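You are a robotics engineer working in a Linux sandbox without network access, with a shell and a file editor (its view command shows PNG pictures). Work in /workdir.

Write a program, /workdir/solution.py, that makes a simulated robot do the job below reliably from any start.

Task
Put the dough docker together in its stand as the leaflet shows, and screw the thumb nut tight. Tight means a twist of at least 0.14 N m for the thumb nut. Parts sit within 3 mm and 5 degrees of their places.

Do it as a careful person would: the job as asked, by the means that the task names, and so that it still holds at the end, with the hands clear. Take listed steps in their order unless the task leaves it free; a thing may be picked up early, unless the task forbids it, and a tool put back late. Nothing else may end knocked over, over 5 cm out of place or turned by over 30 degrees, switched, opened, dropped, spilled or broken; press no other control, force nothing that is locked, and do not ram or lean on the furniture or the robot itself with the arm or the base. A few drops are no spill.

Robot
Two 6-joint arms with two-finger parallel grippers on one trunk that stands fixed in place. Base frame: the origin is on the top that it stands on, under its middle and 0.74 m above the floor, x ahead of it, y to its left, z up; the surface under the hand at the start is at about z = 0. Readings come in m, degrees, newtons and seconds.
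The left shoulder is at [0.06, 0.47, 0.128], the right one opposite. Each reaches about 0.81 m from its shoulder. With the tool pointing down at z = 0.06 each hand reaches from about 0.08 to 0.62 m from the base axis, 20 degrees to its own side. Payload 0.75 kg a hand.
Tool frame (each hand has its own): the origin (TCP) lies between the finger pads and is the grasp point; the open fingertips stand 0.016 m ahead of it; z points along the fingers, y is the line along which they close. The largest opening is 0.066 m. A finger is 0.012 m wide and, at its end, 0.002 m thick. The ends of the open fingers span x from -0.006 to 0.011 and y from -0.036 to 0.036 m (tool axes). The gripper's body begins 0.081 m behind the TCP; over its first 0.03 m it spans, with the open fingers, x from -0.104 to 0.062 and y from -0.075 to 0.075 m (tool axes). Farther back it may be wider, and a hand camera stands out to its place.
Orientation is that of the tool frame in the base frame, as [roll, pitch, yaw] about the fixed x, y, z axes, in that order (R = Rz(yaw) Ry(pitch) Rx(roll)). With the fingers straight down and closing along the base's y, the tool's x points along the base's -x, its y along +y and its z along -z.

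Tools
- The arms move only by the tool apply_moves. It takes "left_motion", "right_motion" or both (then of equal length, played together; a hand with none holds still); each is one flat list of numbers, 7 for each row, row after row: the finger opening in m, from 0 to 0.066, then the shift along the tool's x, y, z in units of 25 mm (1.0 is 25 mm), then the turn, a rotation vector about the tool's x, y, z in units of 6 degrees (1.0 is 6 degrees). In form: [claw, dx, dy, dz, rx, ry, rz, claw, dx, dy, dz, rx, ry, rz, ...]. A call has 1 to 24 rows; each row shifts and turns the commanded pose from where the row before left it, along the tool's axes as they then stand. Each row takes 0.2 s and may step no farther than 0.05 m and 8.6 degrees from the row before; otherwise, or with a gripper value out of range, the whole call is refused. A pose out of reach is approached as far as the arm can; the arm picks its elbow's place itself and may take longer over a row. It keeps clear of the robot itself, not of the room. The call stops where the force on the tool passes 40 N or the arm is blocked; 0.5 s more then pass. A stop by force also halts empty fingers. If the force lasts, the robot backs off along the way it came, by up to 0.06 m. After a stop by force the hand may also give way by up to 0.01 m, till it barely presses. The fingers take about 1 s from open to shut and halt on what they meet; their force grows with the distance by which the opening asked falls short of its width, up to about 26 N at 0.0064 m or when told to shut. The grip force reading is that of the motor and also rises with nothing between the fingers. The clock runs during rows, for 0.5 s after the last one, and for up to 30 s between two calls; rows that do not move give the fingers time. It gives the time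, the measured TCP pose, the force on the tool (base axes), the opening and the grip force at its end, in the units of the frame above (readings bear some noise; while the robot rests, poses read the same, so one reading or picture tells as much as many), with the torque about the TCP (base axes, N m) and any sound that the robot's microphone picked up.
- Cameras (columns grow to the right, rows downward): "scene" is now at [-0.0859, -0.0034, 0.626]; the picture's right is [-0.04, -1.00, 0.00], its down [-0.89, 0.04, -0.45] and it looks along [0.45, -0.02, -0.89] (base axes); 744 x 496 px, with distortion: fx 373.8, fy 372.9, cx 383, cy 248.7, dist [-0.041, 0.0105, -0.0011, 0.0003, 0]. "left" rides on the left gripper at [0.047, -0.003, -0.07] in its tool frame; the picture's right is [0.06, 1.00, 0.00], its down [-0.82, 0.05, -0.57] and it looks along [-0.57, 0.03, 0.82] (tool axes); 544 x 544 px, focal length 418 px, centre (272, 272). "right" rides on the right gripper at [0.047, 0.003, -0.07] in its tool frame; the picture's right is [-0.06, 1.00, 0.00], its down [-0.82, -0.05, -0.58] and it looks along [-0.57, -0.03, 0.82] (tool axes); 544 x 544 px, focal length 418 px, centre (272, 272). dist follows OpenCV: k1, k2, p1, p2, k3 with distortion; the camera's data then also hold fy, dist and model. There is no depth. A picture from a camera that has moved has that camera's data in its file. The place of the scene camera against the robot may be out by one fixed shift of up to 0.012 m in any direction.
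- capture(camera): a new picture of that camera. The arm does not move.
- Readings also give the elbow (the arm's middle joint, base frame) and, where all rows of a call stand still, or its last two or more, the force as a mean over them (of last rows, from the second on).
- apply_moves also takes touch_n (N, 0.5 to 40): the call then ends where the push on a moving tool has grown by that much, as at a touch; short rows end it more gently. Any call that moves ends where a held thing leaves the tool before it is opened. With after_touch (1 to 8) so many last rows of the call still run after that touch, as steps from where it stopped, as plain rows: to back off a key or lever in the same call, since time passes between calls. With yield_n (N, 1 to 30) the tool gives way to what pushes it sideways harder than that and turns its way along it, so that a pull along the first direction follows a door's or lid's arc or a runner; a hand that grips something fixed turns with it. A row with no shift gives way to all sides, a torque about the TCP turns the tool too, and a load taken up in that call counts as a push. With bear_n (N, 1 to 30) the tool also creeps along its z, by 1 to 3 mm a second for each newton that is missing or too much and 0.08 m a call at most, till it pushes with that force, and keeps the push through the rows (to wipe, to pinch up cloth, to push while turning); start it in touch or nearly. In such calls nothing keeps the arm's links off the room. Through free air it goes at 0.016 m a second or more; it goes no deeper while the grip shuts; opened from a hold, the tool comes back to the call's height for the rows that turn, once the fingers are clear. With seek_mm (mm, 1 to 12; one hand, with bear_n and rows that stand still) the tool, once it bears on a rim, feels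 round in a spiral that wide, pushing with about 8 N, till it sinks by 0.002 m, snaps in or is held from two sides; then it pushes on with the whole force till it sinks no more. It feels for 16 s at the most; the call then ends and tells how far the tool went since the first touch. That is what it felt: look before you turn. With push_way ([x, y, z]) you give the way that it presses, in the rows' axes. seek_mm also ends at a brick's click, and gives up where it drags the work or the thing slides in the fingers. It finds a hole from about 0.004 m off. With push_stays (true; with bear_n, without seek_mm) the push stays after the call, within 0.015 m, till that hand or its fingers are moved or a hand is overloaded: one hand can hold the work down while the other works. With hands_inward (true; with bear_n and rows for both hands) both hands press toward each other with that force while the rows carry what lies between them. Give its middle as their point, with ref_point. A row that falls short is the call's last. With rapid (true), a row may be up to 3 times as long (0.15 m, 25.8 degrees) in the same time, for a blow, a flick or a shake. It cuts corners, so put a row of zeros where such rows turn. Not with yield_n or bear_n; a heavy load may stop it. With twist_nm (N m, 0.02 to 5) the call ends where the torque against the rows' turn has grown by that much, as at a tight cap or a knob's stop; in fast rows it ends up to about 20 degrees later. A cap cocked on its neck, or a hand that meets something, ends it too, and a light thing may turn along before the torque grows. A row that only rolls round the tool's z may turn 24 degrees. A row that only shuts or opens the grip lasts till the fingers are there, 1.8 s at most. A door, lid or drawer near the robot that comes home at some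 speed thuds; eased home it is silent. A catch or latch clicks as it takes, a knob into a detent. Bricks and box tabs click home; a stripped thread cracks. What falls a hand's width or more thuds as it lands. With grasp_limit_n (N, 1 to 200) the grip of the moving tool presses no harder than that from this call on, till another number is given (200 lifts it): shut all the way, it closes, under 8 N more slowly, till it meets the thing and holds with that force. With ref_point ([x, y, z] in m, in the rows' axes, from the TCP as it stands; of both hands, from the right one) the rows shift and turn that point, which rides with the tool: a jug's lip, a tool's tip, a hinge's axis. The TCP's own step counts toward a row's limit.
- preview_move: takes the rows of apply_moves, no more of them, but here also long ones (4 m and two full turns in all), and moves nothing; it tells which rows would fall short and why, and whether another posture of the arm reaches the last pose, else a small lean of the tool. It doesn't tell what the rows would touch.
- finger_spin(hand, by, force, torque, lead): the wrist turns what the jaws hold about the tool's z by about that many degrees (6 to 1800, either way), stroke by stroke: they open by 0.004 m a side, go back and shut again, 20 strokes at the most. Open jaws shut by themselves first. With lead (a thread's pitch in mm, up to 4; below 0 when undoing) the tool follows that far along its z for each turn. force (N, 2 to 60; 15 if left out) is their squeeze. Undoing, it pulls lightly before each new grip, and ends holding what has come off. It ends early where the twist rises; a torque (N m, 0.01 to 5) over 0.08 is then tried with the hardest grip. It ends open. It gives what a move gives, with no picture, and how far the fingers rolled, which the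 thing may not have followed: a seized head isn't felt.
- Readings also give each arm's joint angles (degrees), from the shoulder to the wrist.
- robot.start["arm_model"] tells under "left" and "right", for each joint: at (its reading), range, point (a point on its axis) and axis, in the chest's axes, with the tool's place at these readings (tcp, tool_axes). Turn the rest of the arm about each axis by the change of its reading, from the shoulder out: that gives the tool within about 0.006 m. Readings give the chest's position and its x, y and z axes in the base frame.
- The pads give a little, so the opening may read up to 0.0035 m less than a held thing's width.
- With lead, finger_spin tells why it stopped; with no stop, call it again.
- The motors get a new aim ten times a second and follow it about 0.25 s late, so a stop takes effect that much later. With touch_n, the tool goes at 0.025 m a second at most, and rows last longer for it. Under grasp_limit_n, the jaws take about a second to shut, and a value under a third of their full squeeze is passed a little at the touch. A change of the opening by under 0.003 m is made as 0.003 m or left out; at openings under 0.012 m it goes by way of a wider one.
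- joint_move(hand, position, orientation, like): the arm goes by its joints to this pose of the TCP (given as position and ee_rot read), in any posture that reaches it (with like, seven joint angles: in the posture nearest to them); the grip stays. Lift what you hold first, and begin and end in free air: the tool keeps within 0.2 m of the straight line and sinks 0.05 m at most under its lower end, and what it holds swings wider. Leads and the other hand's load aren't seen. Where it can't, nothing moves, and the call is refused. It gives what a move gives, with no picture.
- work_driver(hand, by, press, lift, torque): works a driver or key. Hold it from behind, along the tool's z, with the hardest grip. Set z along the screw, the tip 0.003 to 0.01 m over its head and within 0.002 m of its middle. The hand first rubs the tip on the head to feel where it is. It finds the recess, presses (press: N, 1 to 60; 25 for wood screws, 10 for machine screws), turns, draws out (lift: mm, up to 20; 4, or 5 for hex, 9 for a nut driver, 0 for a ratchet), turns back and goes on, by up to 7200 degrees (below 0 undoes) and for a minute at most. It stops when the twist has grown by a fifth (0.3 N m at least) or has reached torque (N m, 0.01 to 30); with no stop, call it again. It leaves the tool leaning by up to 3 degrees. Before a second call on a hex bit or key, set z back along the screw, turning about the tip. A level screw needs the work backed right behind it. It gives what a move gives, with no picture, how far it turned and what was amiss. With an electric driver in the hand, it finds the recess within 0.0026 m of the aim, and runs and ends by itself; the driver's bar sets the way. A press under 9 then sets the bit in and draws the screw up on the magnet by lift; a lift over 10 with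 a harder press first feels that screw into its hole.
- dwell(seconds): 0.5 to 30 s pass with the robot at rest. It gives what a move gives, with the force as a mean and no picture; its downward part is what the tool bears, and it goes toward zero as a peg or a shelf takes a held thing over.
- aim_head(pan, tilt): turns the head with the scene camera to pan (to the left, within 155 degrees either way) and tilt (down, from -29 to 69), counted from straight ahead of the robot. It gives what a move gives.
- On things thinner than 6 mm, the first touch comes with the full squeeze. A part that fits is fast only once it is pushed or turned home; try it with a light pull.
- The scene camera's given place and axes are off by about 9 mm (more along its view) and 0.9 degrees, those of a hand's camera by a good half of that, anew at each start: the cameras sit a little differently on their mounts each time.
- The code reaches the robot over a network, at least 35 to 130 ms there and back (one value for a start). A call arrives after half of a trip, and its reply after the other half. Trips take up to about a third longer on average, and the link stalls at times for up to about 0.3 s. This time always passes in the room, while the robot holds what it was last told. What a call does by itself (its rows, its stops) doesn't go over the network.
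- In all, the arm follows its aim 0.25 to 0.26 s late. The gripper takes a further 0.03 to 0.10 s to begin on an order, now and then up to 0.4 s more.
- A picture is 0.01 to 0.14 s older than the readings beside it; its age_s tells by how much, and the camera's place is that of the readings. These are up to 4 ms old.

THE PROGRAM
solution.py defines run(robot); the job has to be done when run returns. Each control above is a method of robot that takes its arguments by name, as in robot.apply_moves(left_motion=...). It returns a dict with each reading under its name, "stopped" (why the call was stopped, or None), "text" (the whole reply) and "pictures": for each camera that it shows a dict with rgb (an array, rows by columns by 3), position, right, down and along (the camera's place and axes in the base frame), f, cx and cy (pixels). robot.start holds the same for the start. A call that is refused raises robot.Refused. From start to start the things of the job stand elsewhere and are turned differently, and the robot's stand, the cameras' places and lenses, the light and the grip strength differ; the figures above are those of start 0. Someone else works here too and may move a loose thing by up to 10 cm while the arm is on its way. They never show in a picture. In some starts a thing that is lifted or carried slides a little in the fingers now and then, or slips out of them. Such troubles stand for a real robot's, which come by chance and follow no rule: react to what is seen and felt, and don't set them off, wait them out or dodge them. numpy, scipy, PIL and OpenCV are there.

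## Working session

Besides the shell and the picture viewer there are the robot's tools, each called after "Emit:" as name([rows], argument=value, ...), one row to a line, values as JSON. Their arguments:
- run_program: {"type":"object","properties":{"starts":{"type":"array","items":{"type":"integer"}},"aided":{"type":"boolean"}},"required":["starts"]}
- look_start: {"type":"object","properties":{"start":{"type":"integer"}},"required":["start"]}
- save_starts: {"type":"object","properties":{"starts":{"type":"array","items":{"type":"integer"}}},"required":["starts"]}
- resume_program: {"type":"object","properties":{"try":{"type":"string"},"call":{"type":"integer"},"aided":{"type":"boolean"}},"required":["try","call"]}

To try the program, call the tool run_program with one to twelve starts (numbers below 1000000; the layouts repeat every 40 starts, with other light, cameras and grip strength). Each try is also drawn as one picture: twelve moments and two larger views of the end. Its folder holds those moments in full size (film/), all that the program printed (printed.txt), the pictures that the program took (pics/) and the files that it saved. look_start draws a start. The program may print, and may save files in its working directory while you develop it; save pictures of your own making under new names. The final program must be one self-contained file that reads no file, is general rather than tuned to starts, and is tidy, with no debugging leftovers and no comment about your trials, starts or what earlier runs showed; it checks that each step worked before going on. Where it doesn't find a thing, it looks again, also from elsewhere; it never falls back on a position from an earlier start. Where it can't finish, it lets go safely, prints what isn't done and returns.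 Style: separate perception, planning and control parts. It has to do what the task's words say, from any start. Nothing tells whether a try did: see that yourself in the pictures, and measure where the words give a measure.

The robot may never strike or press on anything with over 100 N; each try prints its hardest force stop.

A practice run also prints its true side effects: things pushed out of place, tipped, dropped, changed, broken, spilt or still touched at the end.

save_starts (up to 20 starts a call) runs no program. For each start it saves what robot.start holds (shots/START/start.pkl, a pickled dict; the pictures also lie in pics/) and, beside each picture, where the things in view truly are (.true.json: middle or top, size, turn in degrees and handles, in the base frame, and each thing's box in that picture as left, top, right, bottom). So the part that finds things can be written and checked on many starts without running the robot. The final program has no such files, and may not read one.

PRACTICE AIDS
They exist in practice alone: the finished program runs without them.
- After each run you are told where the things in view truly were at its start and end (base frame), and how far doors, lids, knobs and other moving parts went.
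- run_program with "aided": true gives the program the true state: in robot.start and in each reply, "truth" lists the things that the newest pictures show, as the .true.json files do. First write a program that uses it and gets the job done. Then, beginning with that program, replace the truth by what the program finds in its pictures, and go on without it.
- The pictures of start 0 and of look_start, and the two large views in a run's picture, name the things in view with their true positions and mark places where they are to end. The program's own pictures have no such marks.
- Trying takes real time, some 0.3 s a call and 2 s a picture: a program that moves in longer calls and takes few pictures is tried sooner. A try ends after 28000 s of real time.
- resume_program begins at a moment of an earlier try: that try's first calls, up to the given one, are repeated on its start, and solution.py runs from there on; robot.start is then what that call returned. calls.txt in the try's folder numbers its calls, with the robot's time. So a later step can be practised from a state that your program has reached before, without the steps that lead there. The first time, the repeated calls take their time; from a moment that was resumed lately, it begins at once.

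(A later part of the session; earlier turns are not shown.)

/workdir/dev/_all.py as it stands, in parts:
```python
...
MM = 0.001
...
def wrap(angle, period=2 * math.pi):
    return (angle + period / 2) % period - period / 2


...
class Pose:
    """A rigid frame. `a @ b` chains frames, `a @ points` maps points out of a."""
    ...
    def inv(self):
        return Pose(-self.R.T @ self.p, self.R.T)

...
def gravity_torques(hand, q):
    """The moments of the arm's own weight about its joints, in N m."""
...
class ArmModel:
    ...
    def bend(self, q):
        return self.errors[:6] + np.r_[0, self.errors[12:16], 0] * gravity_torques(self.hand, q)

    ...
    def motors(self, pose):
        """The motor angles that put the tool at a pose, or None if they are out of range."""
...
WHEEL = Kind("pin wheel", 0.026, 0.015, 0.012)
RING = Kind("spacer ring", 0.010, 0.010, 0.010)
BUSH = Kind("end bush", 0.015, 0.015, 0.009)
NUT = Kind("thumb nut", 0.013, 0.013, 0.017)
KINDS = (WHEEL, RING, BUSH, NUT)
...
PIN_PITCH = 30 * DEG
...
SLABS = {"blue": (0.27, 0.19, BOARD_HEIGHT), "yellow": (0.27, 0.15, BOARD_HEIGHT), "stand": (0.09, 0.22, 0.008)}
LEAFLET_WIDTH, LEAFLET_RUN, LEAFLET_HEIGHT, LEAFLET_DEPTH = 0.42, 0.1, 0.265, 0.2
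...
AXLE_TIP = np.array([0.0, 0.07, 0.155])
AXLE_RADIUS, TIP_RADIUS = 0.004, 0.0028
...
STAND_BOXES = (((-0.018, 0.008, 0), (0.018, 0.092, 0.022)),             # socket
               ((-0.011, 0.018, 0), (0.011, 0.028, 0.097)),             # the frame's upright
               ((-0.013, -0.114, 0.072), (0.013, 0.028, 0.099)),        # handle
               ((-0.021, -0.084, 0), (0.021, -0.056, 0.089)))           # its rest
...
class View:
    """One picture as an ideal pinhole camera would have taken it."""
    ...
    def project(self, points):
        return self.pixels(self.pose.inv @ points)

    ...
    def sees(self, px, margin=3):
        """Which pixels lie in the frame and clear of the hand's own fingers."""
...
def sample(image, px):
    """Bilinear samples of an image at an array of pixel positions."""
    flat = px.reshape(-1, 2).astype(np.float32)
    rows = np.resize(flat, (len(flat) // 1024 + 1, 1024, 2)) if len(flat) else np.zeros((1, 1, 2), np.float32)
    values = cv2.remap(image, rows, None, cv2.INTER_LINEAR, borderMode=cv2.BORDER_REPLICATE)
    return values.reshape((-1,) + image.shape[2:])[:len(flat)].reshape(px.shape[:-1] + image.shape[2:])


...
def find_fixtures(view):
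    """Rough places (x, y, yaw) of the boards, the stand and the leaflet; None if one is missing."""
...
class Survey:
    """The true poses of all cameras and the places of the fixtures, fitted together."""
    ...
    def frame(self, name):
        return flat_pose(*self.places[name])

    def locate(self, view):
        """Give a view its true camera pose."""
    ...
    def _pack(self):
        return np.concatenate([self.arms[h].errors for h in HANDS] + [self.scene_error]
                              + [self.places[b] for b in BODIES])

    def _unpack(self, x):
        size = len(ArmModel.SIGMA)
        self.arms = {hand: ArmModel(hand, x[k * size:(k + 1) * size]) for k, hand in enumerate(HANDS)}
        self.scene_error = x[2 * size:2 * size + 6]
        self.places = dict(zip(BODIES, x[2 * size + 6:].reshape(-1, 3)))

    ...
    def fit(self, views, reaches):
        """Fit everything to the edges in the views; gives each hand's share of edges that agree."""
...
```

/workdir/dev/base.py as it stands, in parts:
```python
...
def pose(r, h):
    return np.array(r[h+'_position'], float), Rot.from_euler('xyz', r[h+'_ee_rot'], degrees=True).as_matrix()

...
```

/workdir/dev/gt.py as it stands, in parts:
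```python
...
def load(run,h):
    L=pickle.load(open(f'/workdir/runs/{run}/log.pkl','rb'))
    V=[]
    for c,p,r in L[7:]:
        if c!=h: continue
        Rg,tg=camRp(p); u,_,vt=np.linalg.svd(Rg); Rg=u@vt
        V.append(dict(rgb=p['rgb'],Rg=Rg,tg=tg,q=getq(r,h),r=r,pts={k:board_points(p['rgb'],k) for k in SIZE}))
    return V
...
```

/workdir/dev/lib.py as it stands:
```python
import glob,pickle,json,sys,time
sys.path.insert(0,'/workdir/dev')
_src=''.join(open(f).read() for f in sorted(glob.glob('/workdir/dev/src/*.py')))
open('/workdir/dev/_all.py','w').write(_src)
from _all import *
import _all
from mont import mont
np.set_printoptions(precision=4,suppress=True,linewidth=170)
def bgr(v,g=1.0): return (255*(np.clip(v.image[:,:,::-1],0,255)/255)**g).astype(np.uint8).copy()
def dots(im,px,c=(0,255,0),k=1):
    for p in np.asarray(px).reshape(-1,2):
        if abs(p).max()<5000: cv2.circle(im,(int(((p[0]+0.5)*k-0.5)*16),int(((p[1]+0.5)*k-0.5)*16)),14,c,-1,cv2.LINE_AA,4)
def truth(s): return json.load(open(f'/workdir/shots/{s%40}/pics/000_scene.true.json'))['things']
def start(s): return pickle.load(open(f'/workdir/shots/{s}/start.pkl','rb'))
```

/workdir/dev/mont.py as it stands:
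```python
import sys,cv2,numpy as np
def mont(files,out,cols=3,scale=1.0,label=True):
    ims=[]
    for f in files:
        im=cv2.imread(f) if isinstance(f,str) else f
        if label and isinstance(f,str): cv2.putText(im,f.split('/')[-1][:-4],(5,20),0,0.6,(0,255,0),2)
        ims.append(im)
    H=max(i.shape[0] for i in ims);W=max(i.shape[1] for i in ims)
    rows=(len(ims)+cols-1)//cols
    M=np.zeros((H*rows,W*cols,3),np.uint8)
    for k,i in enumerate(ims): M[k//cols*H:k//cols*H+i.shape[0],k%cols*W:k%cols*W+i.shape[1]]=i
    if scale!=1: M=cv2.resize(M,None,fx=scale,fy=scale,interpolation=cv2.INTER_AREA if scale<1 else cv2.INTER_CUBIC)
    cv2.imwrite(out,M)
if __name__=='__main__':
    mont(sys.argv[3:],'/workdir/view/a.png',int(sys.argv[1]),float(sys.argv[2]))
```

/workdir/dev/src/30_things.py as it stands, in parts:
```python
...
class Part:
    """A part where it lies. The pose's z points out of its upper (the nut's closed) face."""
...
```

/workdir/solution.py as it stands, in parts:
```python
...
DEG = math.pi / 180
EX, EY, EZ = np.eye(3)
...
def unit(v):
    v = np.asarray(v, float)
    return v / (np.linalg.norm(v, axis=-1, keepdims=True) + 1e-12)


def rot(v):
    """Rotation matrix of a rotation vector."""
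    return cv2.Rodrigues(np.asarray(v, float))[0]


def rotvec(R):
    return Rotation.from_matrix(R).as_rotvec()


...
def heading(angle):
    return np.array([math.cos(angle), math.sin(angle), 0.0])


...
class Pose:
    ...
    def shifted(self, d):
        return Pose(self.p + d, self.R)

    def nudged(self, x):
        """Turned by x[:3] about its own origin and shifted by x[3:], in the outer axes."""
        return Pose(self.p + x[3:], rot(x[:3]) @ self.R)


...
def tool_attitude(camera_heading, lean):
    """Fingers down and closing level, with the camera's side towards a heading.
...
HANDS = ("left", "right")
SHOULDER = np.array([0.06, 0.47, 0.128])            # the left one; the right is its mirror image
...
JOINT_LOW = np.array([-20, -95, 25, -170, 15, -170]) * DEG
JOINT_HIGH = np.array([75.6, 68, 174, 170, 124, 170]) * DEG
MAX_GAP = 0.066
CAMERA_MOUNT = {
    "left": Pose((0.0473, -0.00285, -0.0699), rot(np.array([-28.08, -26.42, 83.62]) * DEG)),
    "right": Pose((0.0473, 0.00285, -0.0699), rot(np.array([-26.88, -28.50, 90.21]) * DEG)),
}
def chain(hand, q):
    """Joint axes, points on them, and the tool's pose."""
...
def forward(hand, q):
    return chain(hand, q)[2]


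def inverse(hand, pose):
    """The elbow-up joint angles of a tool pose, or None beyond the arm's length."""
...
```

View /workdir/view/a.png

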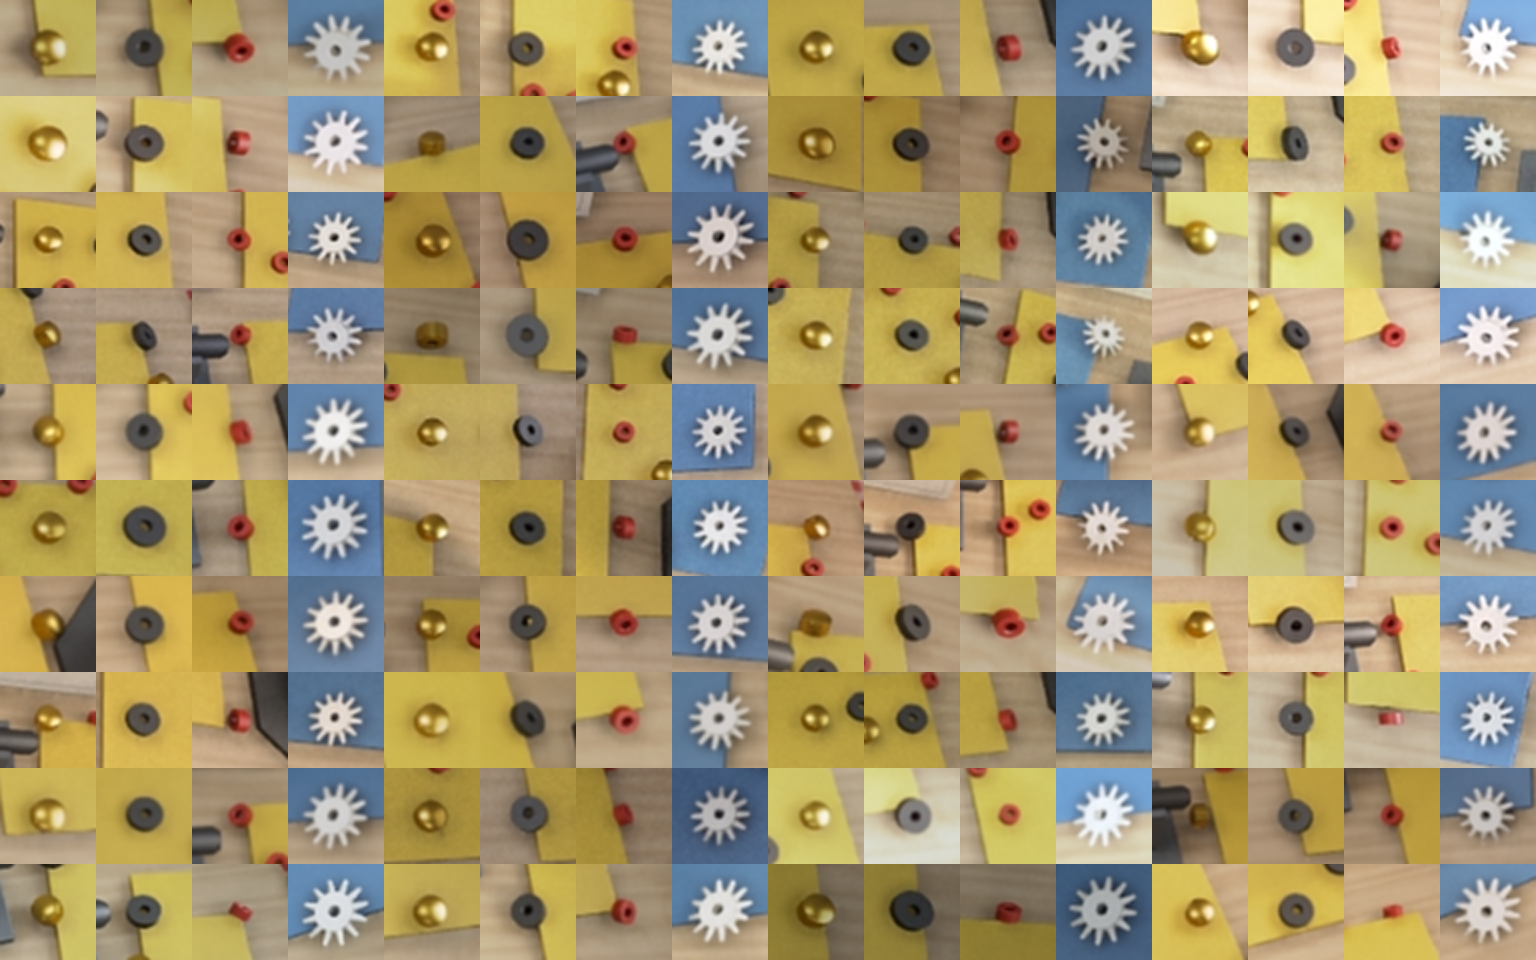

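```bash
cd /workdir/dev && cat > src/50_parts.py <<'E'
# =============================================================================
# Perception: the loose parts
# =============================================================================

def standing_out(kind, image):
    """A one-channel image in which a kind of part is brighter than the boards and the table."""
    red, green, blue = np.moveaxis(image, -1, 0)
    low, high = image.min(-1), image.max(-1)
    if kind is WHEEL:
        return 1.4 * low - high
    if kind is BUSH:
        return 0.8 * low - 1.1 * high
    if kind is RING:
        return red - 1.4 * green + 0.1 * blue
    return red - 1.3 * green - 0.25 * blue


def colour_fit(kind, image):
    """From 0 to 1, how well each pixel's colour suits a kind of part."""
    red, green, blue = np.moveaxis(np.log(np.maximum(image, 0) + 8), -1, 0)
    redness, yellowness = red - green, green - blue

    def above(value, low, high):
        return np.clip((value - low) / (high - low), 0, 1)

    if kind is RING:
        return above(redness - 0.5 * yellowness, 0.15, 0.4)
    if kind is NUT:
        return above(yellowness, 0.3, 0.55) * above(yellowness - redness, 0, 0.2)
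    return above(-np.abs(red - blue), -0.45, -0.25)


def find_candidates(view, kind, limit=10):
    """Spots near the table that look like a kind of part, as (score, point), best first."""
    cell, level = 1.5 * MM, 0.014
    xs, ys = np.arange(-0.16, 0.46, cell), np.arange(-0.5, 0.5, cell)
    grid = np.stack(np.broadcast_arrays(xs[:, None], ys, level), -1)
    px = view.project(grid)
    plan = sample(view.image, px)
    seen = view.sees(px)
    brightness = cv2.blur(plan.mean(-1) * seen, (81, 81)) / (cv2.blur(seen.astype(np.float32), (81, 81)) + 1e-3) + 10
    signal = standing_out(kind, plan)
    offsets = np.arange(-26, 27) * cell
    radius, angle = np.hypot(offsets[:, None], offsets), np.arctan2(offsets[:, None], offsets)

    def mean_over(image, mask):
        return cv2.filter2D(image, -1, (mask / mask.sum()).astype(np.float32))

    core = (radius < 0.85 * kind.hub) & (radius > (0 if kind.hub < 0.014 else 0.005))
    around = (radius > kind.radius + 0.003) & (radius < kind.radius + 0.01)
    sectors = [mean_over(signal, around & (np.abs(wrap(angle - a)) < math.pi / 8)) for a in np.arange(8) * math.pi / 4]
    contrast = (mean_over(signal, core) - np.sort(sectors, axis=0)[5:7].mean(0)) / brightness
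    score = (contrast * mean_over(colour_fit(kind, plan), core) * seen).astype(np.float32)
    peaks = np.argwhere((score == cv2.dilate(score, (radius < 1.5 * kind.radius).astype(np.uint8))) & (score > 0.02))
    return sorted(((float(score[i, j]), grid[i, j]) for i, j in peaks), key=lambda found: -found[0])[:limit]


E
cat > t2.py <<'E'
from lib import *
import os
res={k.name:[] for k in KINDS}
cal=pickle.load(open('scene_cal.pkl','rb')) if os.path.exists('scene_cal.pkl') else {}
t0=time.time()
for s in range(40):
    v=View('scene',start(s)['pictures']['scene']);T=truth(s)
    if s not in cal:
        pl=find_fixtures(v)
        if pl is None: print('no fixtures',s);continue
        S=Survey(pl);S.fit([v],(6,3));cal[s]=S._pack()
    S=Survey({});S._unpack(cal[s]);S.locate(v)
    for k in KINDS:
        C=find_candidates(v,k,30);P=[np.array(t['centre']) for t in T if t['name']==k.name]
        d=lambda c:min(np.linalg.norm((c-p)[:2]) for p in P)
        tp=[sc for sc,c in C if d(c)<0.022]
        def inzone(c):
            l=S.frame('stand').inv@c;f=S.frame('leaflet').inv@c
            return not(abs(l[0])<0.045 and abs(l[1])<0.11) and f[0]<0 and np.hypot(c[0],c[1])>0.06 and np.hypot(c[0]-0.06,abs(c[1])-0.47)>0.09 and c[0]>-0.09 and not (c[0]<0 and abs(c[1])<0.06)
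        fp=[(sc,c) for sc,c in C if d(c)>=0.022 and inzone(c)]
        res[k.name].append((min(tp) if len(tp)>=len(P) else 0,fp[0][0] if fp else 0,s,fp[0][1][:2] if fp else None))
pickle.dump(cal,open('scene_cal.pkl','wb'))
print(time.time()-t0)
for n,r in res.items():
    print(n,'min tp',' '.join('%.2f'%x for x in sorted(a[0] for a in r)[:8]),'max fp',' '.join('%.2f'%x for x in sorted(a[1] for a in r)[::-1][:8]))
    print('  bad',[(s,round(a,2),round(b,2),c) for a,b,s,c in r if a<1.3*b or a==0])
E
python3 t2.py
```

```text
77.95736694335938
pin wheel min tp 0.00 0.26 0.31 0.33 0.34 0.36 0.36 0.38 max fp 0.80 0.80 0.79 0.78 0.74 0.73 0.72 0.71
  bad [(0, 0.43, 0.67, array([ 0.059 , -0.2165])), (2, 0.62, 0.78, array([ 0.1475, -0.2705])), (3, 0.33, 0.39, array([ 0.2015, -0.272 ])), (4, 0.38, 0.41, array([ 0.0185, -0.2885])), (5, 0.49, 0.74, array([ 0.2045, -0.311 ])), (6, 0.45, 0.64, array([ 0.1955, -0.2105])), (7, 0.46, 0.65, array([ 0.0305, -0.2045])), (8, 0.48, 0.71, array([ 0.2555, -0.3215])), (9, 0.52, 0.66, array([ 0.0965, -0.296 ])), (10, 0.46, 0.62, array([ 0.008, -0.236])), (11, 0.26, 0.54, array([ 0.1385, -0.287 ])), (13, 0.5, 0.4, array([ 0.203, -0.227])), (14, 0.46, 0.66, array([ 0.1985, -0.245 ])), (17, 0.44, 0.53, array([ 0.038, -0.212])), (18, 0.5, 0.71, array([ 0.125, -0.227])), (20, 0.76, 0.68, array([ 0.05  , -0.2795])), (21, 0.51, 0.79, array([ 0.1505, -0.2795])), (23, 0.43, 0.45, array([ 0.1865, -0.2375])), (24, 0.45, 0.55, array([ 0.272 , -0.2375])), (25, 0.5, 0.56, array([ 0.0095, -0.197 ])), (26, 0.36, 0.51, array([ 0.2015, -0.1685])), (28, 0.42, 0.72, array([ 0.107, -0.236])), (29, 0, 0.62, array([0.092 , 0.3025])), (30, 0.51, 0.73, array([ 0.0155, -0.2225])), (32, 0.5, 0.71, array([ 0.146, -0.248])), (33, 0.54, 0.8, array([ 0.1925, -0.239 ])), (34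, 0.31, 0.32, array([ 0.0485, -0.215 ])), (35, 0.46, 0.8, array([ 0.131, -0.326])), (37, 0.54, 0.44, array([ 0.2615, -0.239 ])), (38, 0.65, 0.66, array([ 0.0185, -0.266 ])), (39, 0.46, 0.63, array([ 0.0725, -0.323 ]))]
spacer ring min tp 0.00 0.31 0.41 0.41 0.43 0.43 0.43 0.44 max fp 0.51 0.51 0.51 0.50 0.50 0.50 0.50 0.50
  bad [(0, 0.51, 0.43, array([ 0.251 , -0.4235])), (1, 0.46, 0.41, array([ 0.263, -0.44 ])), (2, 0.53, 0.45, array([ 0.2705, -0.431 ])), (3, 0.43, 0.45, array([ 0.3575, -0.5   ])), (4, 0.44, 0.49, array([ 0.1925, -0.4775])), (6, 0.56, 0.51, array([ 0.179 , -0.4745])), (7, 0.53, 0.45, array([ 0.2585, -0.5   ])), (9, 0.56, 0.47, array([ 0.248 , -0.4835])), (10, 0.47, 0.44, array([ 0.1865, -0.467 ])), (11, 0, 0.5, array([ 0.1235, -0.341 ])), (12, 0.52, 0.4, array([ 0.3155, -0.4775])), (13, 0.54, 0.51, array([ 0.1775, -0.4775])), (14, 0.48, 0.43, array([ 0.317, -0.437])), (15, 0.43, 0.45, array([ 0.179, -0.479])), (16, 0.54, 0.44, array([ 0.179, -0.467])), (17, 0.44, 0.45, array([ 0.1925, -0.4775])), (18, 0.41, 0.43, array([ 0.2705, -0.4385])), (19, 0.43, 0.39, array([ 0.1805, -0.479 ])), (21, 0.6, 0.5, array([ 0.185, -0.476])), (24, 0.53, 0.41, array([ 0.317, -0.485])), (25, 0.55, 0.5, array([ 0.1655, -0.4715])), (26, 0.51, 0.48, array([ 0.1865, -0.4745])), (27, 0.5, 0.39, array([ 0.3305, -0.4715])), (29, 0.54, 0.5, array([ 0.2645, -0.5   ])), (30, 0.54, 0.47, array([ 0.197 , -0.4745])), (31, 0.31, 0.5, array([ 0.1835, -0.4745])), (32, 0.56, 0.44, array([ 0.179 , -0.4715])), (34, 0.46, 0.37, array([ 0.182 , -0.4655])), (37, 0.47, 0.43, array([ 0.2375, -0.431 ])), (38, 0.54, 0.51, array([ 0.179 , -0.4775]))]
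end bush min tp 0.00 0.21 0.21 0.26 0.27 0.29 0.30 0.31 max fp 0.53 0.21 0.16 0.15 0.14 0.13 0.13 0.12
  bad [(11, 0, 0.53, array([ 0.1385, -0.287 ]))]
thumb nut min tp 0.07 0.08 0.09 0.10 0.10 0.10 0.11 0.12 max fp 0.22 0.21 0.21 0.20 0.20 0.20 0.20 0.20
  bad [(0, 0.1, 0.19, array([ 0.1805, -0.3035])), (1, 0.18, 0.18, array([ 0.1775, -0.3035])), (2, 0.12, 0.18, array([ 0.1025, -0.3125])), (3, 0.24, 0.18, array([ 0.2735, -0.278 ])), (6, 0.08, 0.19, array([ 0.116 , -0.1805])), (7, 0.14, 0.2, array([ 0.227, -0.206])), (8, 0.12, 0.17, array([ 0.191, -0.263])), (9, 0.14, 0.17, array([ 0.1385, -0.254 ])), (10, 0.17, 0.19, array([ 0.0065, -0.305 ])), (11, 0.25, 0.19, array([-0.016, -0.326])), (12, 0.2, 0.16, array([ 0.1745, -0.287 ])), (14, 0.17, 0.2, array([ 0.2465, -0.2135])), (15, 0.15, 0.18, array([ 0.1745, -0.2435])), (16, 0.13, 0.2, array([ 0.0635, -0.311 ])), (17, 0.15, 0.16, array([ 0.2405, -0.203 ])), (18, 0.18, 0.15, array([ 0.0995, -0.1745])), (19, 0.12, 0.16, array([ 0.095 , -0.2045])), (20, 0.11, 0.2, array([ 0.2735, -0.251 ])), (21, 0.18, 0.19, array([ 0.0455, -0.1835])), (22, 0.23, 0.22, array([ 0.221, -0.245])), (23, 0.2, 0.21, array([ 0.1565, -0.185 ])), (24, 0.24, 0.19, array([ 0.215, -0.23 ])), (25, 0.12, 0.18, array([ 0.182 , -0.2225])), (27, 0.24, 0.2, array([ 0.1775, -0.2885])), (28, 0.14, 0.17, array([ 0.2405, -0.3545])), (29, 0.09, 0.18, array([ 0.23, -0.26])), (30, 0.1, 0.2, array([ 0.017, -0.314])), (31, 0.1, 0.19, array([ 0.221, -0.194])), (32, 0.13, 0.17, array([ 0.167, -0.179])), (33, 0.07, 0.19, array([ 0.2015, -0.3545])), (34, 0.18, 0.18, array([ 0.167 , -0.1865])), (35, 0.19, 0.2, array([ 0.2975, -0.239 ])), (36, 0.16, 0.16, array([ 0.047, -0.212])), (37, 0.14, 0.16, array([ 0.1355, -0.188 ])), (38, 0.17, 0.18, array([ 0.2345, -0.2165])), (39,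 0.16, 0.2, array([ 0.2885, -0.2705]))]
```

```bash
cd /workdir/dev && cat > src/50_parts.py <<'E'
# =============================================================================
# Perception: the loose parts
# =============================================================================

def standing_out(kind, image):
    """A one-channel image in which a kind of part is brighter than the boards and the table."""
    red, green, blue = np.moveaxis(image, -1, 0)
    low, high = np.minimum(np.minimum(red, green), blue), np.maximum(np.maximum(red, green), blue)
    if kind is WHEEL:
        return 1.4 * low - high
    if kind is BUSH:
        return 0.8 * low - 1.1 * high
    if kind is RING:
        return red - 1.4 * green + 0.1 * blue
    return red - 1.3 * green - 0.25 * blue


def colour_fit(kind, image, brightness):
    """From 0 to 1, how well each pixel's colour suits a kind of part."""
    red, green, blue = np.moveaxis(np.log(np.maximum(image, 0) + 8), -1, 0)
    redness, yellowness, lightness = red - green, green - blue, green - np.log(brightness)

    def above(value, low, high):
        return np.clip((value - low) / (high - low), 0, 1)

    if kind is RING:
        return above(redness - 0.5 * yellowness, 0.15, 0.4)
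    if kind is NUT:
        return above(yellowness, 0.3, 0.55) * above(yellowness - redness, 0, 0.2)
    neutral = above(-np.abs(red - blue), -0.45, -0.25)
    return neutral * (above(lightness, -0.25, 0) if kind is WHEEL else above(-lightness, -0.05, 0.15))


class Plan:
    """A view redrawn as a map of the table."""

    CELL, LEVEL = 1.5 * MM, 0.014

    def __init__(self, view):
        xs, ys = np.arange(-0.16, 0.46, self.CELL), np.arange(-0.56, 0.56, self.CELL)
        self.points = np.stack(np.broadcast_arrays(xs[:, None], ys, self.LEVEL), -1)
        px = view.project(self.points)
        self.seen = view.sees(px).astype(np.float32)
        self.image = sample(view.image, px)
        self.brightness = 10 + (cv2.blur(self.image[..., 1] * self.seen, (81, 81))
                                / (cv2.blur(self.seen, (81, 81)) + 1e-3))
        red = colour_fit(RING, self.image, self.brightness) * self.seen
        self.cloth = cv2.dilate((cv2.blur(red, (41, 41)) > 0.25).astype(np.uint8), np.ones((25, 25))) > 0

    def spots(self, kind):
        """The places where a disc of the kind's size and colour stands out all round."""
        offsets = np.arange(-26, 27) * self.CELL
        radius, angle = np.hypot(offsets[:, None], offsets), np.arctan2(offsets[:, None], offsets)

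        def mean_over(image, mask):
            return cv2.filter2D(image, -1, (mask / mask.sum()).astype(np.float32))

        signal = standing_out(kind, self.image)
        core = (radius < 0.85 * kind.hub) & (radius > (0 if kind.hub < 0.014 else 0.005))
        around = (radius > kind.radius + 0.003) & (radius < kind.radius + 0.01)
        sectors = [mean_over(signal, around & (np.abs(wrap(angle - k * math.pi / 4)) < math.pi / 8)) for k in range(8)]
        contrast = (mean_over(signal, core) - np.sort(sectors, axis=0)[5:7].mean(0)) / self.brightness
        score = contrast * mean_over(colour_fit(kind, self.image, self.brightness), core) * self.seen * ~self.cloth
        peaks = (score == cv2.dilate(score, (radius < 1.5 * kind.radius).astype(np.uint8))) & (score > 0.03)
        return [Part(kind, Pose(point), float(value)) for point, value in zip(self.points[peaks], score[peaks])]

    def parts(self):
        """Everything that may be a part, the clearest first."""
        found = []
        for part in sorted((spot for kind in KINDS for spot in self.spots(kind)), key=lambda spot: -spot.support):
            if all(np.linalg.norm(part.pose.p - other.pose.p) > other.kind.radius + 0.004 for other in found):
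                found.append(part)
        return found


E
cat > t2.py <<'E'
from lib import *
import os
res={k.name:[] for k in KINDS}
cal=pickle.load(open('scene_cal.pkl','rb')) if os.path.exists('scene_cal.pkl') else {}
t0=time.time()
for s in range(40):
    v=View('scene',start(s)['pictures']['scene']);T=truth(s)
    if s not in cal:
        pl=find_fixtures(v)
        if pl is None: print('no fixtures',s);continue
        S=Survey(pl);S.fit([v],(6,3));cal[s]=S._pack()
    S=Survey({});S._unpack(cal[s]);S.locate(v)
    for n,key in (('blue','blue'),('yellow','yellow'),('stand','stand')):
        t=[t for t in T if key in t['name']]
        if t and np.linalg.norm(S.places[n][:2]-t[0]['centre'][:2])>0.02: print('fixture off',s,n,S.places[n],t[0]['centre'])
    A=Plan(v).parts()
    for k in KINDS:
        C=[(p.support,p.pose.p) for p in A if p.kind is k];P=[np.array(t['centre']) for t in T if t['name']==k.name]
        d=lambda c:min(np.linalg.norm((c-p)[:2]) for p in P)
        tp=[sc for sc,c in C if d(c)<0.03]
        def inzone(c):
            l=S.frame('stand').inv@c;f=S.frame('leaflet').inv@c
            return not(abs(l[0])<0.045 and abs(l[1])<0.11) and f[0]<0 and np.hypot(c[0],c[1])>0.06 and np.hypot(c[0]-0.06,abs(c[1])-0.47)>0.09 and c[0]>-0.09 and not (c[0]<0 and abs(c[1])<0.06)
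        fp=[(sc,c) for sc,c in C if d(c)>=0.03 and inzone(c)]
        res[k.name].append((tp[len(P)-1] if len(tp)>=len(P) else 0,fp[0][0] if fp else 0,s,fp[0][1][:2] if fp else None))
pickle.dump(cal,open('scene_cal.pkl','wb'))
print(time.time()-t0)
for n,r in res.items():
    print(n,'min tp',' '.join('%.2f'%x for x in sorted(a[0] for a in r)[:8]),'max fp',' '.join('%.2f'%x for x in sorted(a[1] for a in r)[::-1][:8]))
    print('  bad',[(s,round(a,2),round(b,2),c) for a,b,s,c in r if a<1.3*b or a==0][:8])
E
python3 t2.py
```

```text
fixture off 29 blue [ 0.1357  0.2536 -0.0092] [0.117, 0.24, 0.004]
fixture off 29 stand [0.1867 0.0019 0.0079] [0.167, -0.01, 0.045]
26.190021753311157
pin wheel min tp 0.25 0.30 0.33 0.34 0.36 0.36 0.37 0.41 max fp 0.30 0.29 0.24 0.20 0.20 0.20 0.19 0.19
  bad []
spacer ring min tp 0.29 0.39 0.40 0.41 0.41 0.41 0.41 0.42 max fp 0.41 0.40 0.39 0.38 0.27 0.25 0.20 0.17
  bad [(7, 0.48, 0.39, array([ 0.1865, -0.464 ])), (11, 0.43, 0.41, array([ 0.161, -0.488])), (23, 0.5, 0.4, array([ 0.182, -0.467])), (34, 0.42, 0.38, array([ 0.182 , -0.4655]))]
end bush min tp 0.18 0.20 0.24 0.26 0.27 0.29 0.30 0.30 max fp 0.20 0.19 0.17 0.16 0.15 0.13 0.13 0.13
  bad []
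thumb nut min tp 0.07 0.07 0.09 0.09 0.09 0.10 0.10 0.11 max fp 0.08 0.07 0.06 0.05 0.04 0.04 0.03 0.03
  bad []
```

```bash
cd /workdir/dev && cat > src/60_planning.py <<'E'
# =============================================================================
# Planning: what is in the way, and routes round it
# =============================================================================

TRAVEL_MARGIN = 0.014
# Sections through a finger: z, the span in x, the span in y beyond half the opening, and a padding.
FINGER_SECTIONS = np.array([[17, -1, 9, 0, 2, 0], [9, -4, 11, 1, 5, 0.3], [0, -7, 13, 2, 9, 1], [-11, -11, 15, 3, 14, 2],
                            [-24, -16, 20, 4, 19, 3.5], [-38, -21, 26, 5, 25, 5], [-52, -24, 28, 5, 29, 6],
                            [-66, -24, 28, 2, 32, 6]]) * MM
GRIPPER_BOXES = np.array([[[-21, -75, -104], [21, 75, -81]], [[-30, -30, -140], [25, 30, -104]],
                          [[-106, -21, -142], [-30, 21, -104]], [[40, -14, -92], [62, 14, -68]]]) * MM


def box_points(low, high, spacing):
    """Points on the faces of a box."""
    axes = [np.linspace(a, b, int(math.ceil((b - a) / spacing)) + 1) for a, b in zip(low, high)]
    points = np.array(list(itertools.product(*axes)))
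    return points[np.any((points == low) | (points == high), axis=1)]


def spheres(points, radius):
    return np.c_[points, np.full(len(points), radius)]


GRIPPER_BODY = np.vstack([spheres(box_points(low, high, 0.019), 0.007) for low, high in GRIPPER_BOXES]
                         + [spheres(np.outer([-0.15, -0.18, -0.205], EZ), 0.052)])


def finger_spheres(gap):
    return np.array([(x, side * (gap / 2 + y), z, padding) for z, x0, x1, y0, y1, padding in FINGER_SECTIONS
                     for x in (x0, (x0 + x1) / 2, x1) for y in (y0, y1) for side in (-1, 1)])


def part_spheres(part):
    """Spheres along a part's outer rim."""
    radius = part.kind.height / 2
    rim = np.array([heading(a) for a in np.arange(12) * PIN_PITCH]) * (part.kind.radius - 0.8 * radius)
    return spheres(part.pose @ rim, radius)


def box(frame, low, high):
    """A solid, as its pose, its half sizes and the radius by which its upright edges are rounded off."""
    return frame @ Pose(np.add(low, high) / 2), np.subtract(high, low) / 2, 0.0


def cylinder(frame, radius, bottom, top):
    return frame @ Pose(EZ * (bottom + top) / 2), EZ * (top - bottom) / 2, radius


def part_solid(part, padding=0.0):
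    half = part.kind.height / 2 + padding
    return cylinder(part.pose, part.kind.radius + padding, -half, half)


def ground_solids(survey):
    slabs = [box(survey.frame(name), (-x / 2, -y / 2, -0.02), (x / 2, y / 2, z)) for name, (x, y, z) in SLABS.items()]
    return slabs + [box(Pose(), (-2, -2, -1), (2, 2, 0))]


def standing_solids(survey, stack_top):
    """The docker with what is on its axle, the leaflet, and the robot's mast and bases."""
    stand = survey.frame("stand")
    axle = stand @ Pose(AXLE_TIP * (1, 1, 0))
    sheet = survey.frame("leaflet") @ Pose(R=rot(EY * math.atan2(LEAFLET_RUN, LEAFLET_HEIGHT)))
    solids = [box(stand, low, high) for low, high in STAND_BOXES]
    solids += [cylinder(axle, AXLE_RADIUS, 0, AXLE_TIP[2]), cylinder(axle, WHEEL.radius, 0, stack_top),
               box(sheet, (0, -LEAFLET_WIDTH / 2, 0), (0.1, LEAFLET_WIDTH / 2, math.hypot(LEAFLET_RUN, LEAFLET_HEIGHT))),
               cylinder(Pose(), 0.046, 0, 0.08), cylinder(Pose(), 0.032, 0, 0.6)]
    for foot in (Pose(SHOULDER * (1, 1, 0)), Pose(SHOULDER * (1, -1, 0))):
        solids += [cylinder(foot, 0.1, 0, 0.012), cylinder(foot, 0.062, 0, 0.17)]
    return solids


class Obstacles:
    def __init__(self, solids):
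        self.R = np.array([pose.R for pose, _, _ in solids])
        self.p = np.array([pose.p for pose, _, _ in solids])
        self.half = np.array([half for _, half, _ in solids])
        self.rounding = np.array([rounding for _, _, rounding in solids])

    def distances(self, points):
        """The distance of each point from the nearest solid, below zero inside one."""
        x, y, z = np.moveaxis(np.abs((points - self.p[:, None]) @ self.R) - self.half[:, None], 2, 0)

        def joined(a, b):
            return np.hypot(np.maximum(a, 0), np.maximum(b, 0)) + np.minimum(np.maximum(a, b), 0)

        return joined(joined(x, y) - self.rounding[:, None], z).min(axis=0)

    def clearance(self, balls):
        return np.min(self.distances(balls[:, :3]) - balls[:, 3])


class Pilot:
    """Plans for one arm, with its fingers at one opening and perhaps a part between them."""

    def __init__(self, model, solids, gap, held=None):
        self.model, self.obstacles = model, Obstacles(solids)
        self.balls = np.vstack([finger_spheres(gap), GRIPPER_BODY] + ([part_spheres(held)] if held else []))

    def clearance(self, q):
        _, joints, tool = chain(self.model.hand, q + self.model.bend(q))
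        forearm = spheres(np.linspace(joints[2], joints[3], 8), 0.045)
        return self.obstacles.clearance(np.vstack([np.c_[tool @ self.balls[:, :3], self.balls[:, 3]], forearm]))

    def posture(self, pose, margin):
        """Motor angles for a pose that is in reach and has that much room, else None."""
        q = self.model.motors(pose)
        return q if q is not None and self.clearance(q) >= margin else None

    def line(self, start, end, margin):
        """Motor angles along a straight line between two poses, or None."""
        turn = rotvec(end.R @ start.R.T)
        steps = int(max(np.linalg.norm(end.p - start.p) / 0.008, np.linalg.norm(turn) / (4 * DEG))) + 1
        path = []
        for share in np.arange(1, steps + 1) / steps:
            path.append(self.posture(start.nudged(np.r_[turn, end.p - start.p] * share), margin))
            if path[-1] is None:
                return None
        return path

    def way_out(self, pose, least=0.03, margin=0.0):
        """A pose in free air that a straight line joins to a tight one, or None."""
        for length in (least, least + 0.025, least + 0.06):
            for direction in (unit(EZ - pose.axis), EZ, -pose.axis):
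                free = pose.shifted(length * direction)
                if self.posture(free, TRAVEL_MARGIN) is not None and self.line(pose, free, margin):
                    return free
        return None

    def is_free(self, a, b, margin):
        """Whether the straight way between two postures keeps its margin all along."""
        sweep = np.abs(b - a) @ (0.55, 0.55, 0.45, 0.23, 0.23, 0.12) + 1e-9
        share = 0.0
        while share < 1:
            room = self.clearance(a + share * (b - a)) - margin
            if room < 0:
                return False
            share += (room + 0.006) / sweep
        return True

    def route(self, start, goal):
        """Postures that lead from one posture to another through free air, or None."""
        margin = min(TRAVEL_MARGIN, self.clearance(start), self.clearance(goal)) - 0.002

        def raised(q):
            poses = (self.model.tool(q).shifted((-back, 0, up)) for up, back in ((0.05, 0), (0.1, 0), (0.17, 0), (0.1, 0.06)))
            postures = (self.posture(pose, TRAVEL_MARGIN) for pose in poses)
            return [[]] + [[p] for p in postures if p is not None and self.is_free(q, p, margin)]

        if self.is_free(start, goal, margin):
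            return [goal]
        openings = itertools.product(raised(start), raised(goal))
        routes = [first + middle + last + [goal] for first, last in openings
                  for middle in ([], [np.r_[CROSSING[:5], start[5]]], [np.r_[CROSSING[:5], goal[5]]])]
        for route in sorted(routes, key=lambda r: sum(travel_cost(a, b) for a, b in zip([start] + r, r))):
            if all(self.is_free(a, b, margin) for a, b in zip([start] + route, route)):
                return route
        return None


CROSSING = np.array([55, -12, 92, 0, 100, 0]) * DEG      # high above the arm's own board
PARKED = np.array([5, -12, 96, 0, 96, 0]) * DEG          # out of the scene camera's way


def travel_cost(a, b):
    return np.linalg.norm((b - a) * (1, 1, 1, 0.6, 0.6, 0.4))


def joint_room(q):
    """How far the nearest joint is from its limit."""
    return min(np.min(q - JOINT_LOW), np.min(JOINT_HIGH - q))


def facing(model, attitude, point, distance):
    """The tool pose from which its camera has a point at that distance, above the fingertips."""
    return Pose(point - attitude @ (model.mount @ (distance * unit((0, -0.25, 1)))), attitude)


def survey_postures(pilot, targets, start, count):
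    """Widely differing postures from which the camera sees some of the targets."""
    poses = (facing(pilot.model, tool_attitude(turn * DEG, lean * DEG), target, distance)
             for target in targets for turn in range(0, 360, 40) for lean in (5, 25, 45) for distance in (0.2, 0.28))
    options = [q for q in (pilot.posture(pose, 0.04) for pose in poses) if q is not None and joint_room(q) > 2 * DEG]
    spread = np.array(options) * (1.5, 1.5, 1.5, 1, 1, 0.4)
    chosen = [int(np.argmin(np.linalg.norm(spread - spread.mean(0), axis=1)))]
    while len(chosen) < count:
        chosen.append(int(np.argmax(np.linalg.norm(spread[:, None] - spread[chosen], axis=2).min(1))))
    return sorted((options[k] for k in chosen), key=lambda q: q[5] * (1 if start[5] < 0 else -1))


E
cat > src/70_control.py <<'E'
# =============================================================================
# Control
# =============================================================================

class Setback(Exception):
    """A step that did not work out."""


def rows_between(start, poses, gap):
    """The rows of a move through some poses, in the robot's own units."""
    rows = []
    for a, b in zip([start] + poses, poses):
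        step = a.inv @ b
        rows.append([gap, *(step.p / 0.025), *(rotvec(step.R) / (6 * DEG))])
    return rows


def flattened(rows):
    return [float(value) for row in rows for value in row]


def subdivided(hand, start, postures, step, turn):
    """More postures along the same way, so that the tool makes no longer step than those given."""
    path = []
    for a, b in zip([start] + postures, postures):
        poses = [forward(hand, a + share * (b - a)) for share in np.linspace(0, 1, 7)]
        pace = max(max(np.linalg.norm(v.p - u.p) / step, np.linalg.norm(rotvec(u.R.T @ v.R)) / turn)
                   for u, v in zip(poses, poses[1:]))
        count = int(6 * pace) + 1
        path += [a + (k + 1) / count * (b - a) for k in range(count)]
    return path


class Slack:
    """How far each joint's command has to lead it, forwards and backwards, before it moves."""

    def __init__(self, hand):
        self.hand = hand
        self.lead = np.array([[-0.1, -2.0, -0.55, -0.08, -0.05, -0.05], [0.1, 0.0, 0.0, 0.08, 0.1, 0.05]]) * DEG

    def load(self, q):
        """The lead against gravity grows with the arm's reach."""
        scale = np.ones((2, 6))
        scale[0, 1] = gravity_torques(self.hand, q)[1] / 4.5
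        return scale

    def command(self, q, change):
        backwards, forwards = self.lead * self.load(q)
        return q + np.where(change > 2e-4, forwards, np.where(change < -2e-4, backwards, (backwards + forwards) / 2))

    def learn(self, command, q, change):
        for way, moved in enumerate((change < -0.15 * DEG, change > 0.15 * DEG)):
            error = (command - q) / self.load(q)[way] - self.lead[way]
            self.lead[way] += np.where(moved, 0.3 * np.clip(error, -0.5 * DEG, 0.5 * DEG), 0)


class Arm:
    """Moves one arm and takes its pictures. Poses are true ones, postures are motor angles."""

    def __init__(self, robot, hand, survey):
        self.robot, self.hand, self.survey = robot, hand, survey
        self.slack = Slack(hand)
        self.opening = MAX_GAP
        self.note(robot.start)
        self.aim = self.reading
        self.picture_shift = robot.start["pictures"][hand]["position"] - (self.reading @ CAMERA_MOUNT[hand]).p

    @property
    def model(self):
        return self.survey.arms[self.hand]

    @property
    def pose(self):
        return self.model.tool(self.q)

    def note(self, reply):
        turn = Rotation.from_euler("xyz", reply[self.hand + "_ee_rot"], degrees=True).as_matrix()
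        self.reading = Pose(reply[self.hand + "_position"], turn)
        self.q = inverse(self.hand, self.reading)
        self.gap = reply[self.hand + "_finger_gap"]
        self.reply = reply  # DEV

    def send(self, rows, **options):
        for first in range(0, len(rows), 24):
            reply = self.robot.apply_moves(**{self.hand + "_motion": flattened(rows[first:first + 24])}, **options)
            self.note(reply)
            if reply["stopped"] or "out of reach" in reply["text"]:
                self.aim = self.reading
                print('STOP', reply['text'][:400])  # DEV
                raise Setback(f"the {self.hand} arm was stopped: {reply['stopped'] or 'out of reach'}")

    def allows(self, postures):
        """Whether the robot itself finds all these postures in reach and clear of its own body."""
        path = subdivided(self.hand, self.q, postures, 0.05, 15 * DEG)
        poses = [forward(self.hand, q) for q in path[::-1][::len(path) // 24 + 1][::-1]]
        rows = rows_between(self.aim, poses, self.opening)
        try:
            return "fall short" not in self.robot.preview_move(**{self.hand + "_motion": flattened(rows)})["text"]
        except self.robot.Refused:
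            return False

    def follow(self, postures, speed=0.17, **options):
        """Pass through some postures, leading each joint by its slack."""
        path = subdivided(self.hand, self.q, postures, 0.2 * speed, 7.5 * DEG)
        commands = [self.slack.command(b, b - a) for a, b in zip([self.q] + path, path)]
        commands = subdivided(self.hand, inverse(self.hand, self.aim), commands, 0.047, 8.3 * DEG)
        poses = [forward(self.hand, q) for q in commands]
        rows, before = rows_between(self.aim, poses, self.opening), self.q
        self.aim = poses[-1]
        self.send(rows, **options)
        last_change = path[-1] - ([before] + path)[-2]
        self.slack.learn(commands[-1], self.q, np.where(last_change * (self.q - before) > 0, self.q - before, 0))
        LOG.append((self.hand, self.reply['time_s'], before, path[-1], commands[-1], self.q, speed, len(rows)))  # DEV

    def set_fingers(self, opening, **options):
        self.opening = opening
        self.send([[opening, 0, 0, 0, 0, 0, 0]], **options)

    def look(self):
        self.note(self.robot.dwell(seconds=0.5))
        picture = dict(self.robot.capture(camera=self.hand)["pictures"][self.hand])
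        picture["position"] = picture["position"] - self.picture_shift
        view = self.survey.locate(View(self.hand, picture, self.gap))
        PICS.append((self.hand, picture, self.gap, self.reply['time_s'], self.reply.get('truth')))  # DEV
        return view


LOG, PICS = [], []  # DEV
E
cat > build.py <<'E'
import glob,sys
src=''.join(open(f).read() for f in sorted(glob.glob('/workdir/dev/src/*.py')))
if sys.argv[1]=='final':
    src=''.join(l for l in src.splitlines(True) if not l.rstrip().endswith('# DEV')).rstrip()+'\n'
else:
    src+='\n'+open('/workdir/dev/exp/common.py').read()+'\n'+open(f'/workdir/dev/exp/{sys.argv[1]}.py').read()
compile(src,'solution.py','exec')
open('/workdir/solution.py','w').write(src);print(len(src.splitlines()),'lines')
E
mkdir -p exp; cat > exp/common.py <<'E'
import pickle, time, os, traceback
np.set_printoptions(precision=4,suppress=True,linewidth=170)
def dump(**extra):
    small=[(c,{k:(cv2.imencode('.png',v)[1] if k=='rgb' else v) for k,v in p.items()},g,t,tr) for c,p,g,t,tr in PICS]
    pickle.dump(dict(log=LOG,pics=small,**extra),open('log.pkl','wb'))
E
cat > t3.py <<'E'
from lib import *
cal=pickle.load(open('scene_cal.pkl','rb'))
for s in (0,5,37):
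    S=Survey({});S._unpack(cal[s]);st=start(s)
    for h,b in zip(HANDS,('blue','yellow')):
        t=time.time();P=Pilot(S.arms[h],ground_solids(S)+standing_solids(S,0.02),0.066)
        q0=inverse(h,Pose(st[h+'_position'],Rotation.from_euler('xyz',st[h+'_ee_rot'],degrees=True).as_matrix()))
        print(h,(q0/DEG).round(),'clear %.3f'%P.clearance(q0),forward(h,PARKED).p,forward(h,CROSSING).p,'%.3f %.3f'%(P.clearance(PARKED),P.clearance(CROSSING)),len(P.balls))
        r=P.route(q0,PARKED);print(len(r),time.time()-t)
        x,y,_=SLABS[b];targets=[S.frame(b)@np.array([i*x*0.35,j*y*0.35,0]) for i in (-1,1) for j in (-1,1)]+[S.frame('stand')@np.array([0,0.05,0])]
        Q=survey_postures(P,targets,PARKED,8);print(time.time()-t)
        if s==0: print((np.array(Q)/DEG).round())
        print([len(P.route(a,b) or []) for a,b in zip([PARKED]+Q,Q)],time.time()-t)
E
python3 t3.py
```

```text
left [ 60.  12.  59.  -0. 110.  60.] clear 0.115 [0.3536 0.4443 0.2653] [0.2273 0.231  0.286 ] 0.134 0.102 341
1 0.01460576057434082
0.0879812240600586
[[  65.   -3.  100.    1.   78.  164.]
 [  73.  -27.  138.   12.   25.  164.]
 [  18.  -45.  136.   22.   77.  116.]
 [ -10.  -13.  126.   33.   98.   45.]
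 [  48.  -23.  135.    2.   73.   27.]
 [  64.   16.   78.    2.  111.    4.]
 [  62.   -4.  101.   -2.   78. -157.]
 [  56.  -53.  139.   -7.   70. -163.]]
[2, 1, 1, 1, 1, 1, 1, 1] 0.17287158966064453
right [ 52.  18.  56.   0. 107.  52.] clear 0.054 [ 0.3536 -0.4443  0.2653] [ 0.2273 -0.231   0.286 ] 0.209 0.138 341
1 0.012209177017211914
0.09086847305297852
[[  63.   -5.  117.    2.   63.  162.]
 [  69.   17.   77.   20.   71.  125.]
 [  26.  -44.  136.   21.   74.  123.]
 [  -7.  -14.  127.   35.   96.   48.]
 [  51.  -21.  133.    3.   72.   31.]
 [  73.   11.   86.  -11.  106.  -28.]
 [  62.  -50.  138.  -10.   69. -156.]
 [  61.   -5.  102.   -2.   78. -158.]]
[1, 1, 1, 1, 1, 1, 1, 1] 0.1472022533416748
left [ -0.  -3.  84.  -0. 100.  -0.] clear 0.216 [0.3536 0.4443 0.2653] [0.2273 0.231  0.286 ] 0.216 0.191 341
1 0.0036547183990478516
0.08982515335083008
[1, 1, 1, 1, 2, 1, 1, 1] 0.20689940452575684
right [ 38.  -2.  82.  -0. 101.  38.] clear 0.102 [ 0.3536 -0.4443  0.2653] [ 0.2273 -0.231   0.286 ] 0.163 0.162 341
1 0.005506277084350586
0.09844326972961426
[1, 1, 1, 1, 1, 1, 1, 1] 0.16608667373657227
left [ 51.  14.  61.   0. 106.  51.] clear 0.098 [0.3536 0.4443 0.2653] [0.2273 0.231  0.286 ] 0.148 0.148 341
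1 0.00963902473449707
0.10043215751647949
[2, 1, 1, 1, 1, 2, 1, 1] 0.23088383674621582
right [ 50.   4.  74.   0. 102.  50.] clear 0.131 [ 0.3536 -0.4443  0.2653] [ 0.2273 -0.231   0.286 ] 0.219 0.204 341
1 0.005482673645019531
0.0844275951385498
[1, 1, 1, 1, 1, 1, 1, 1] 0.14653253555297852
```

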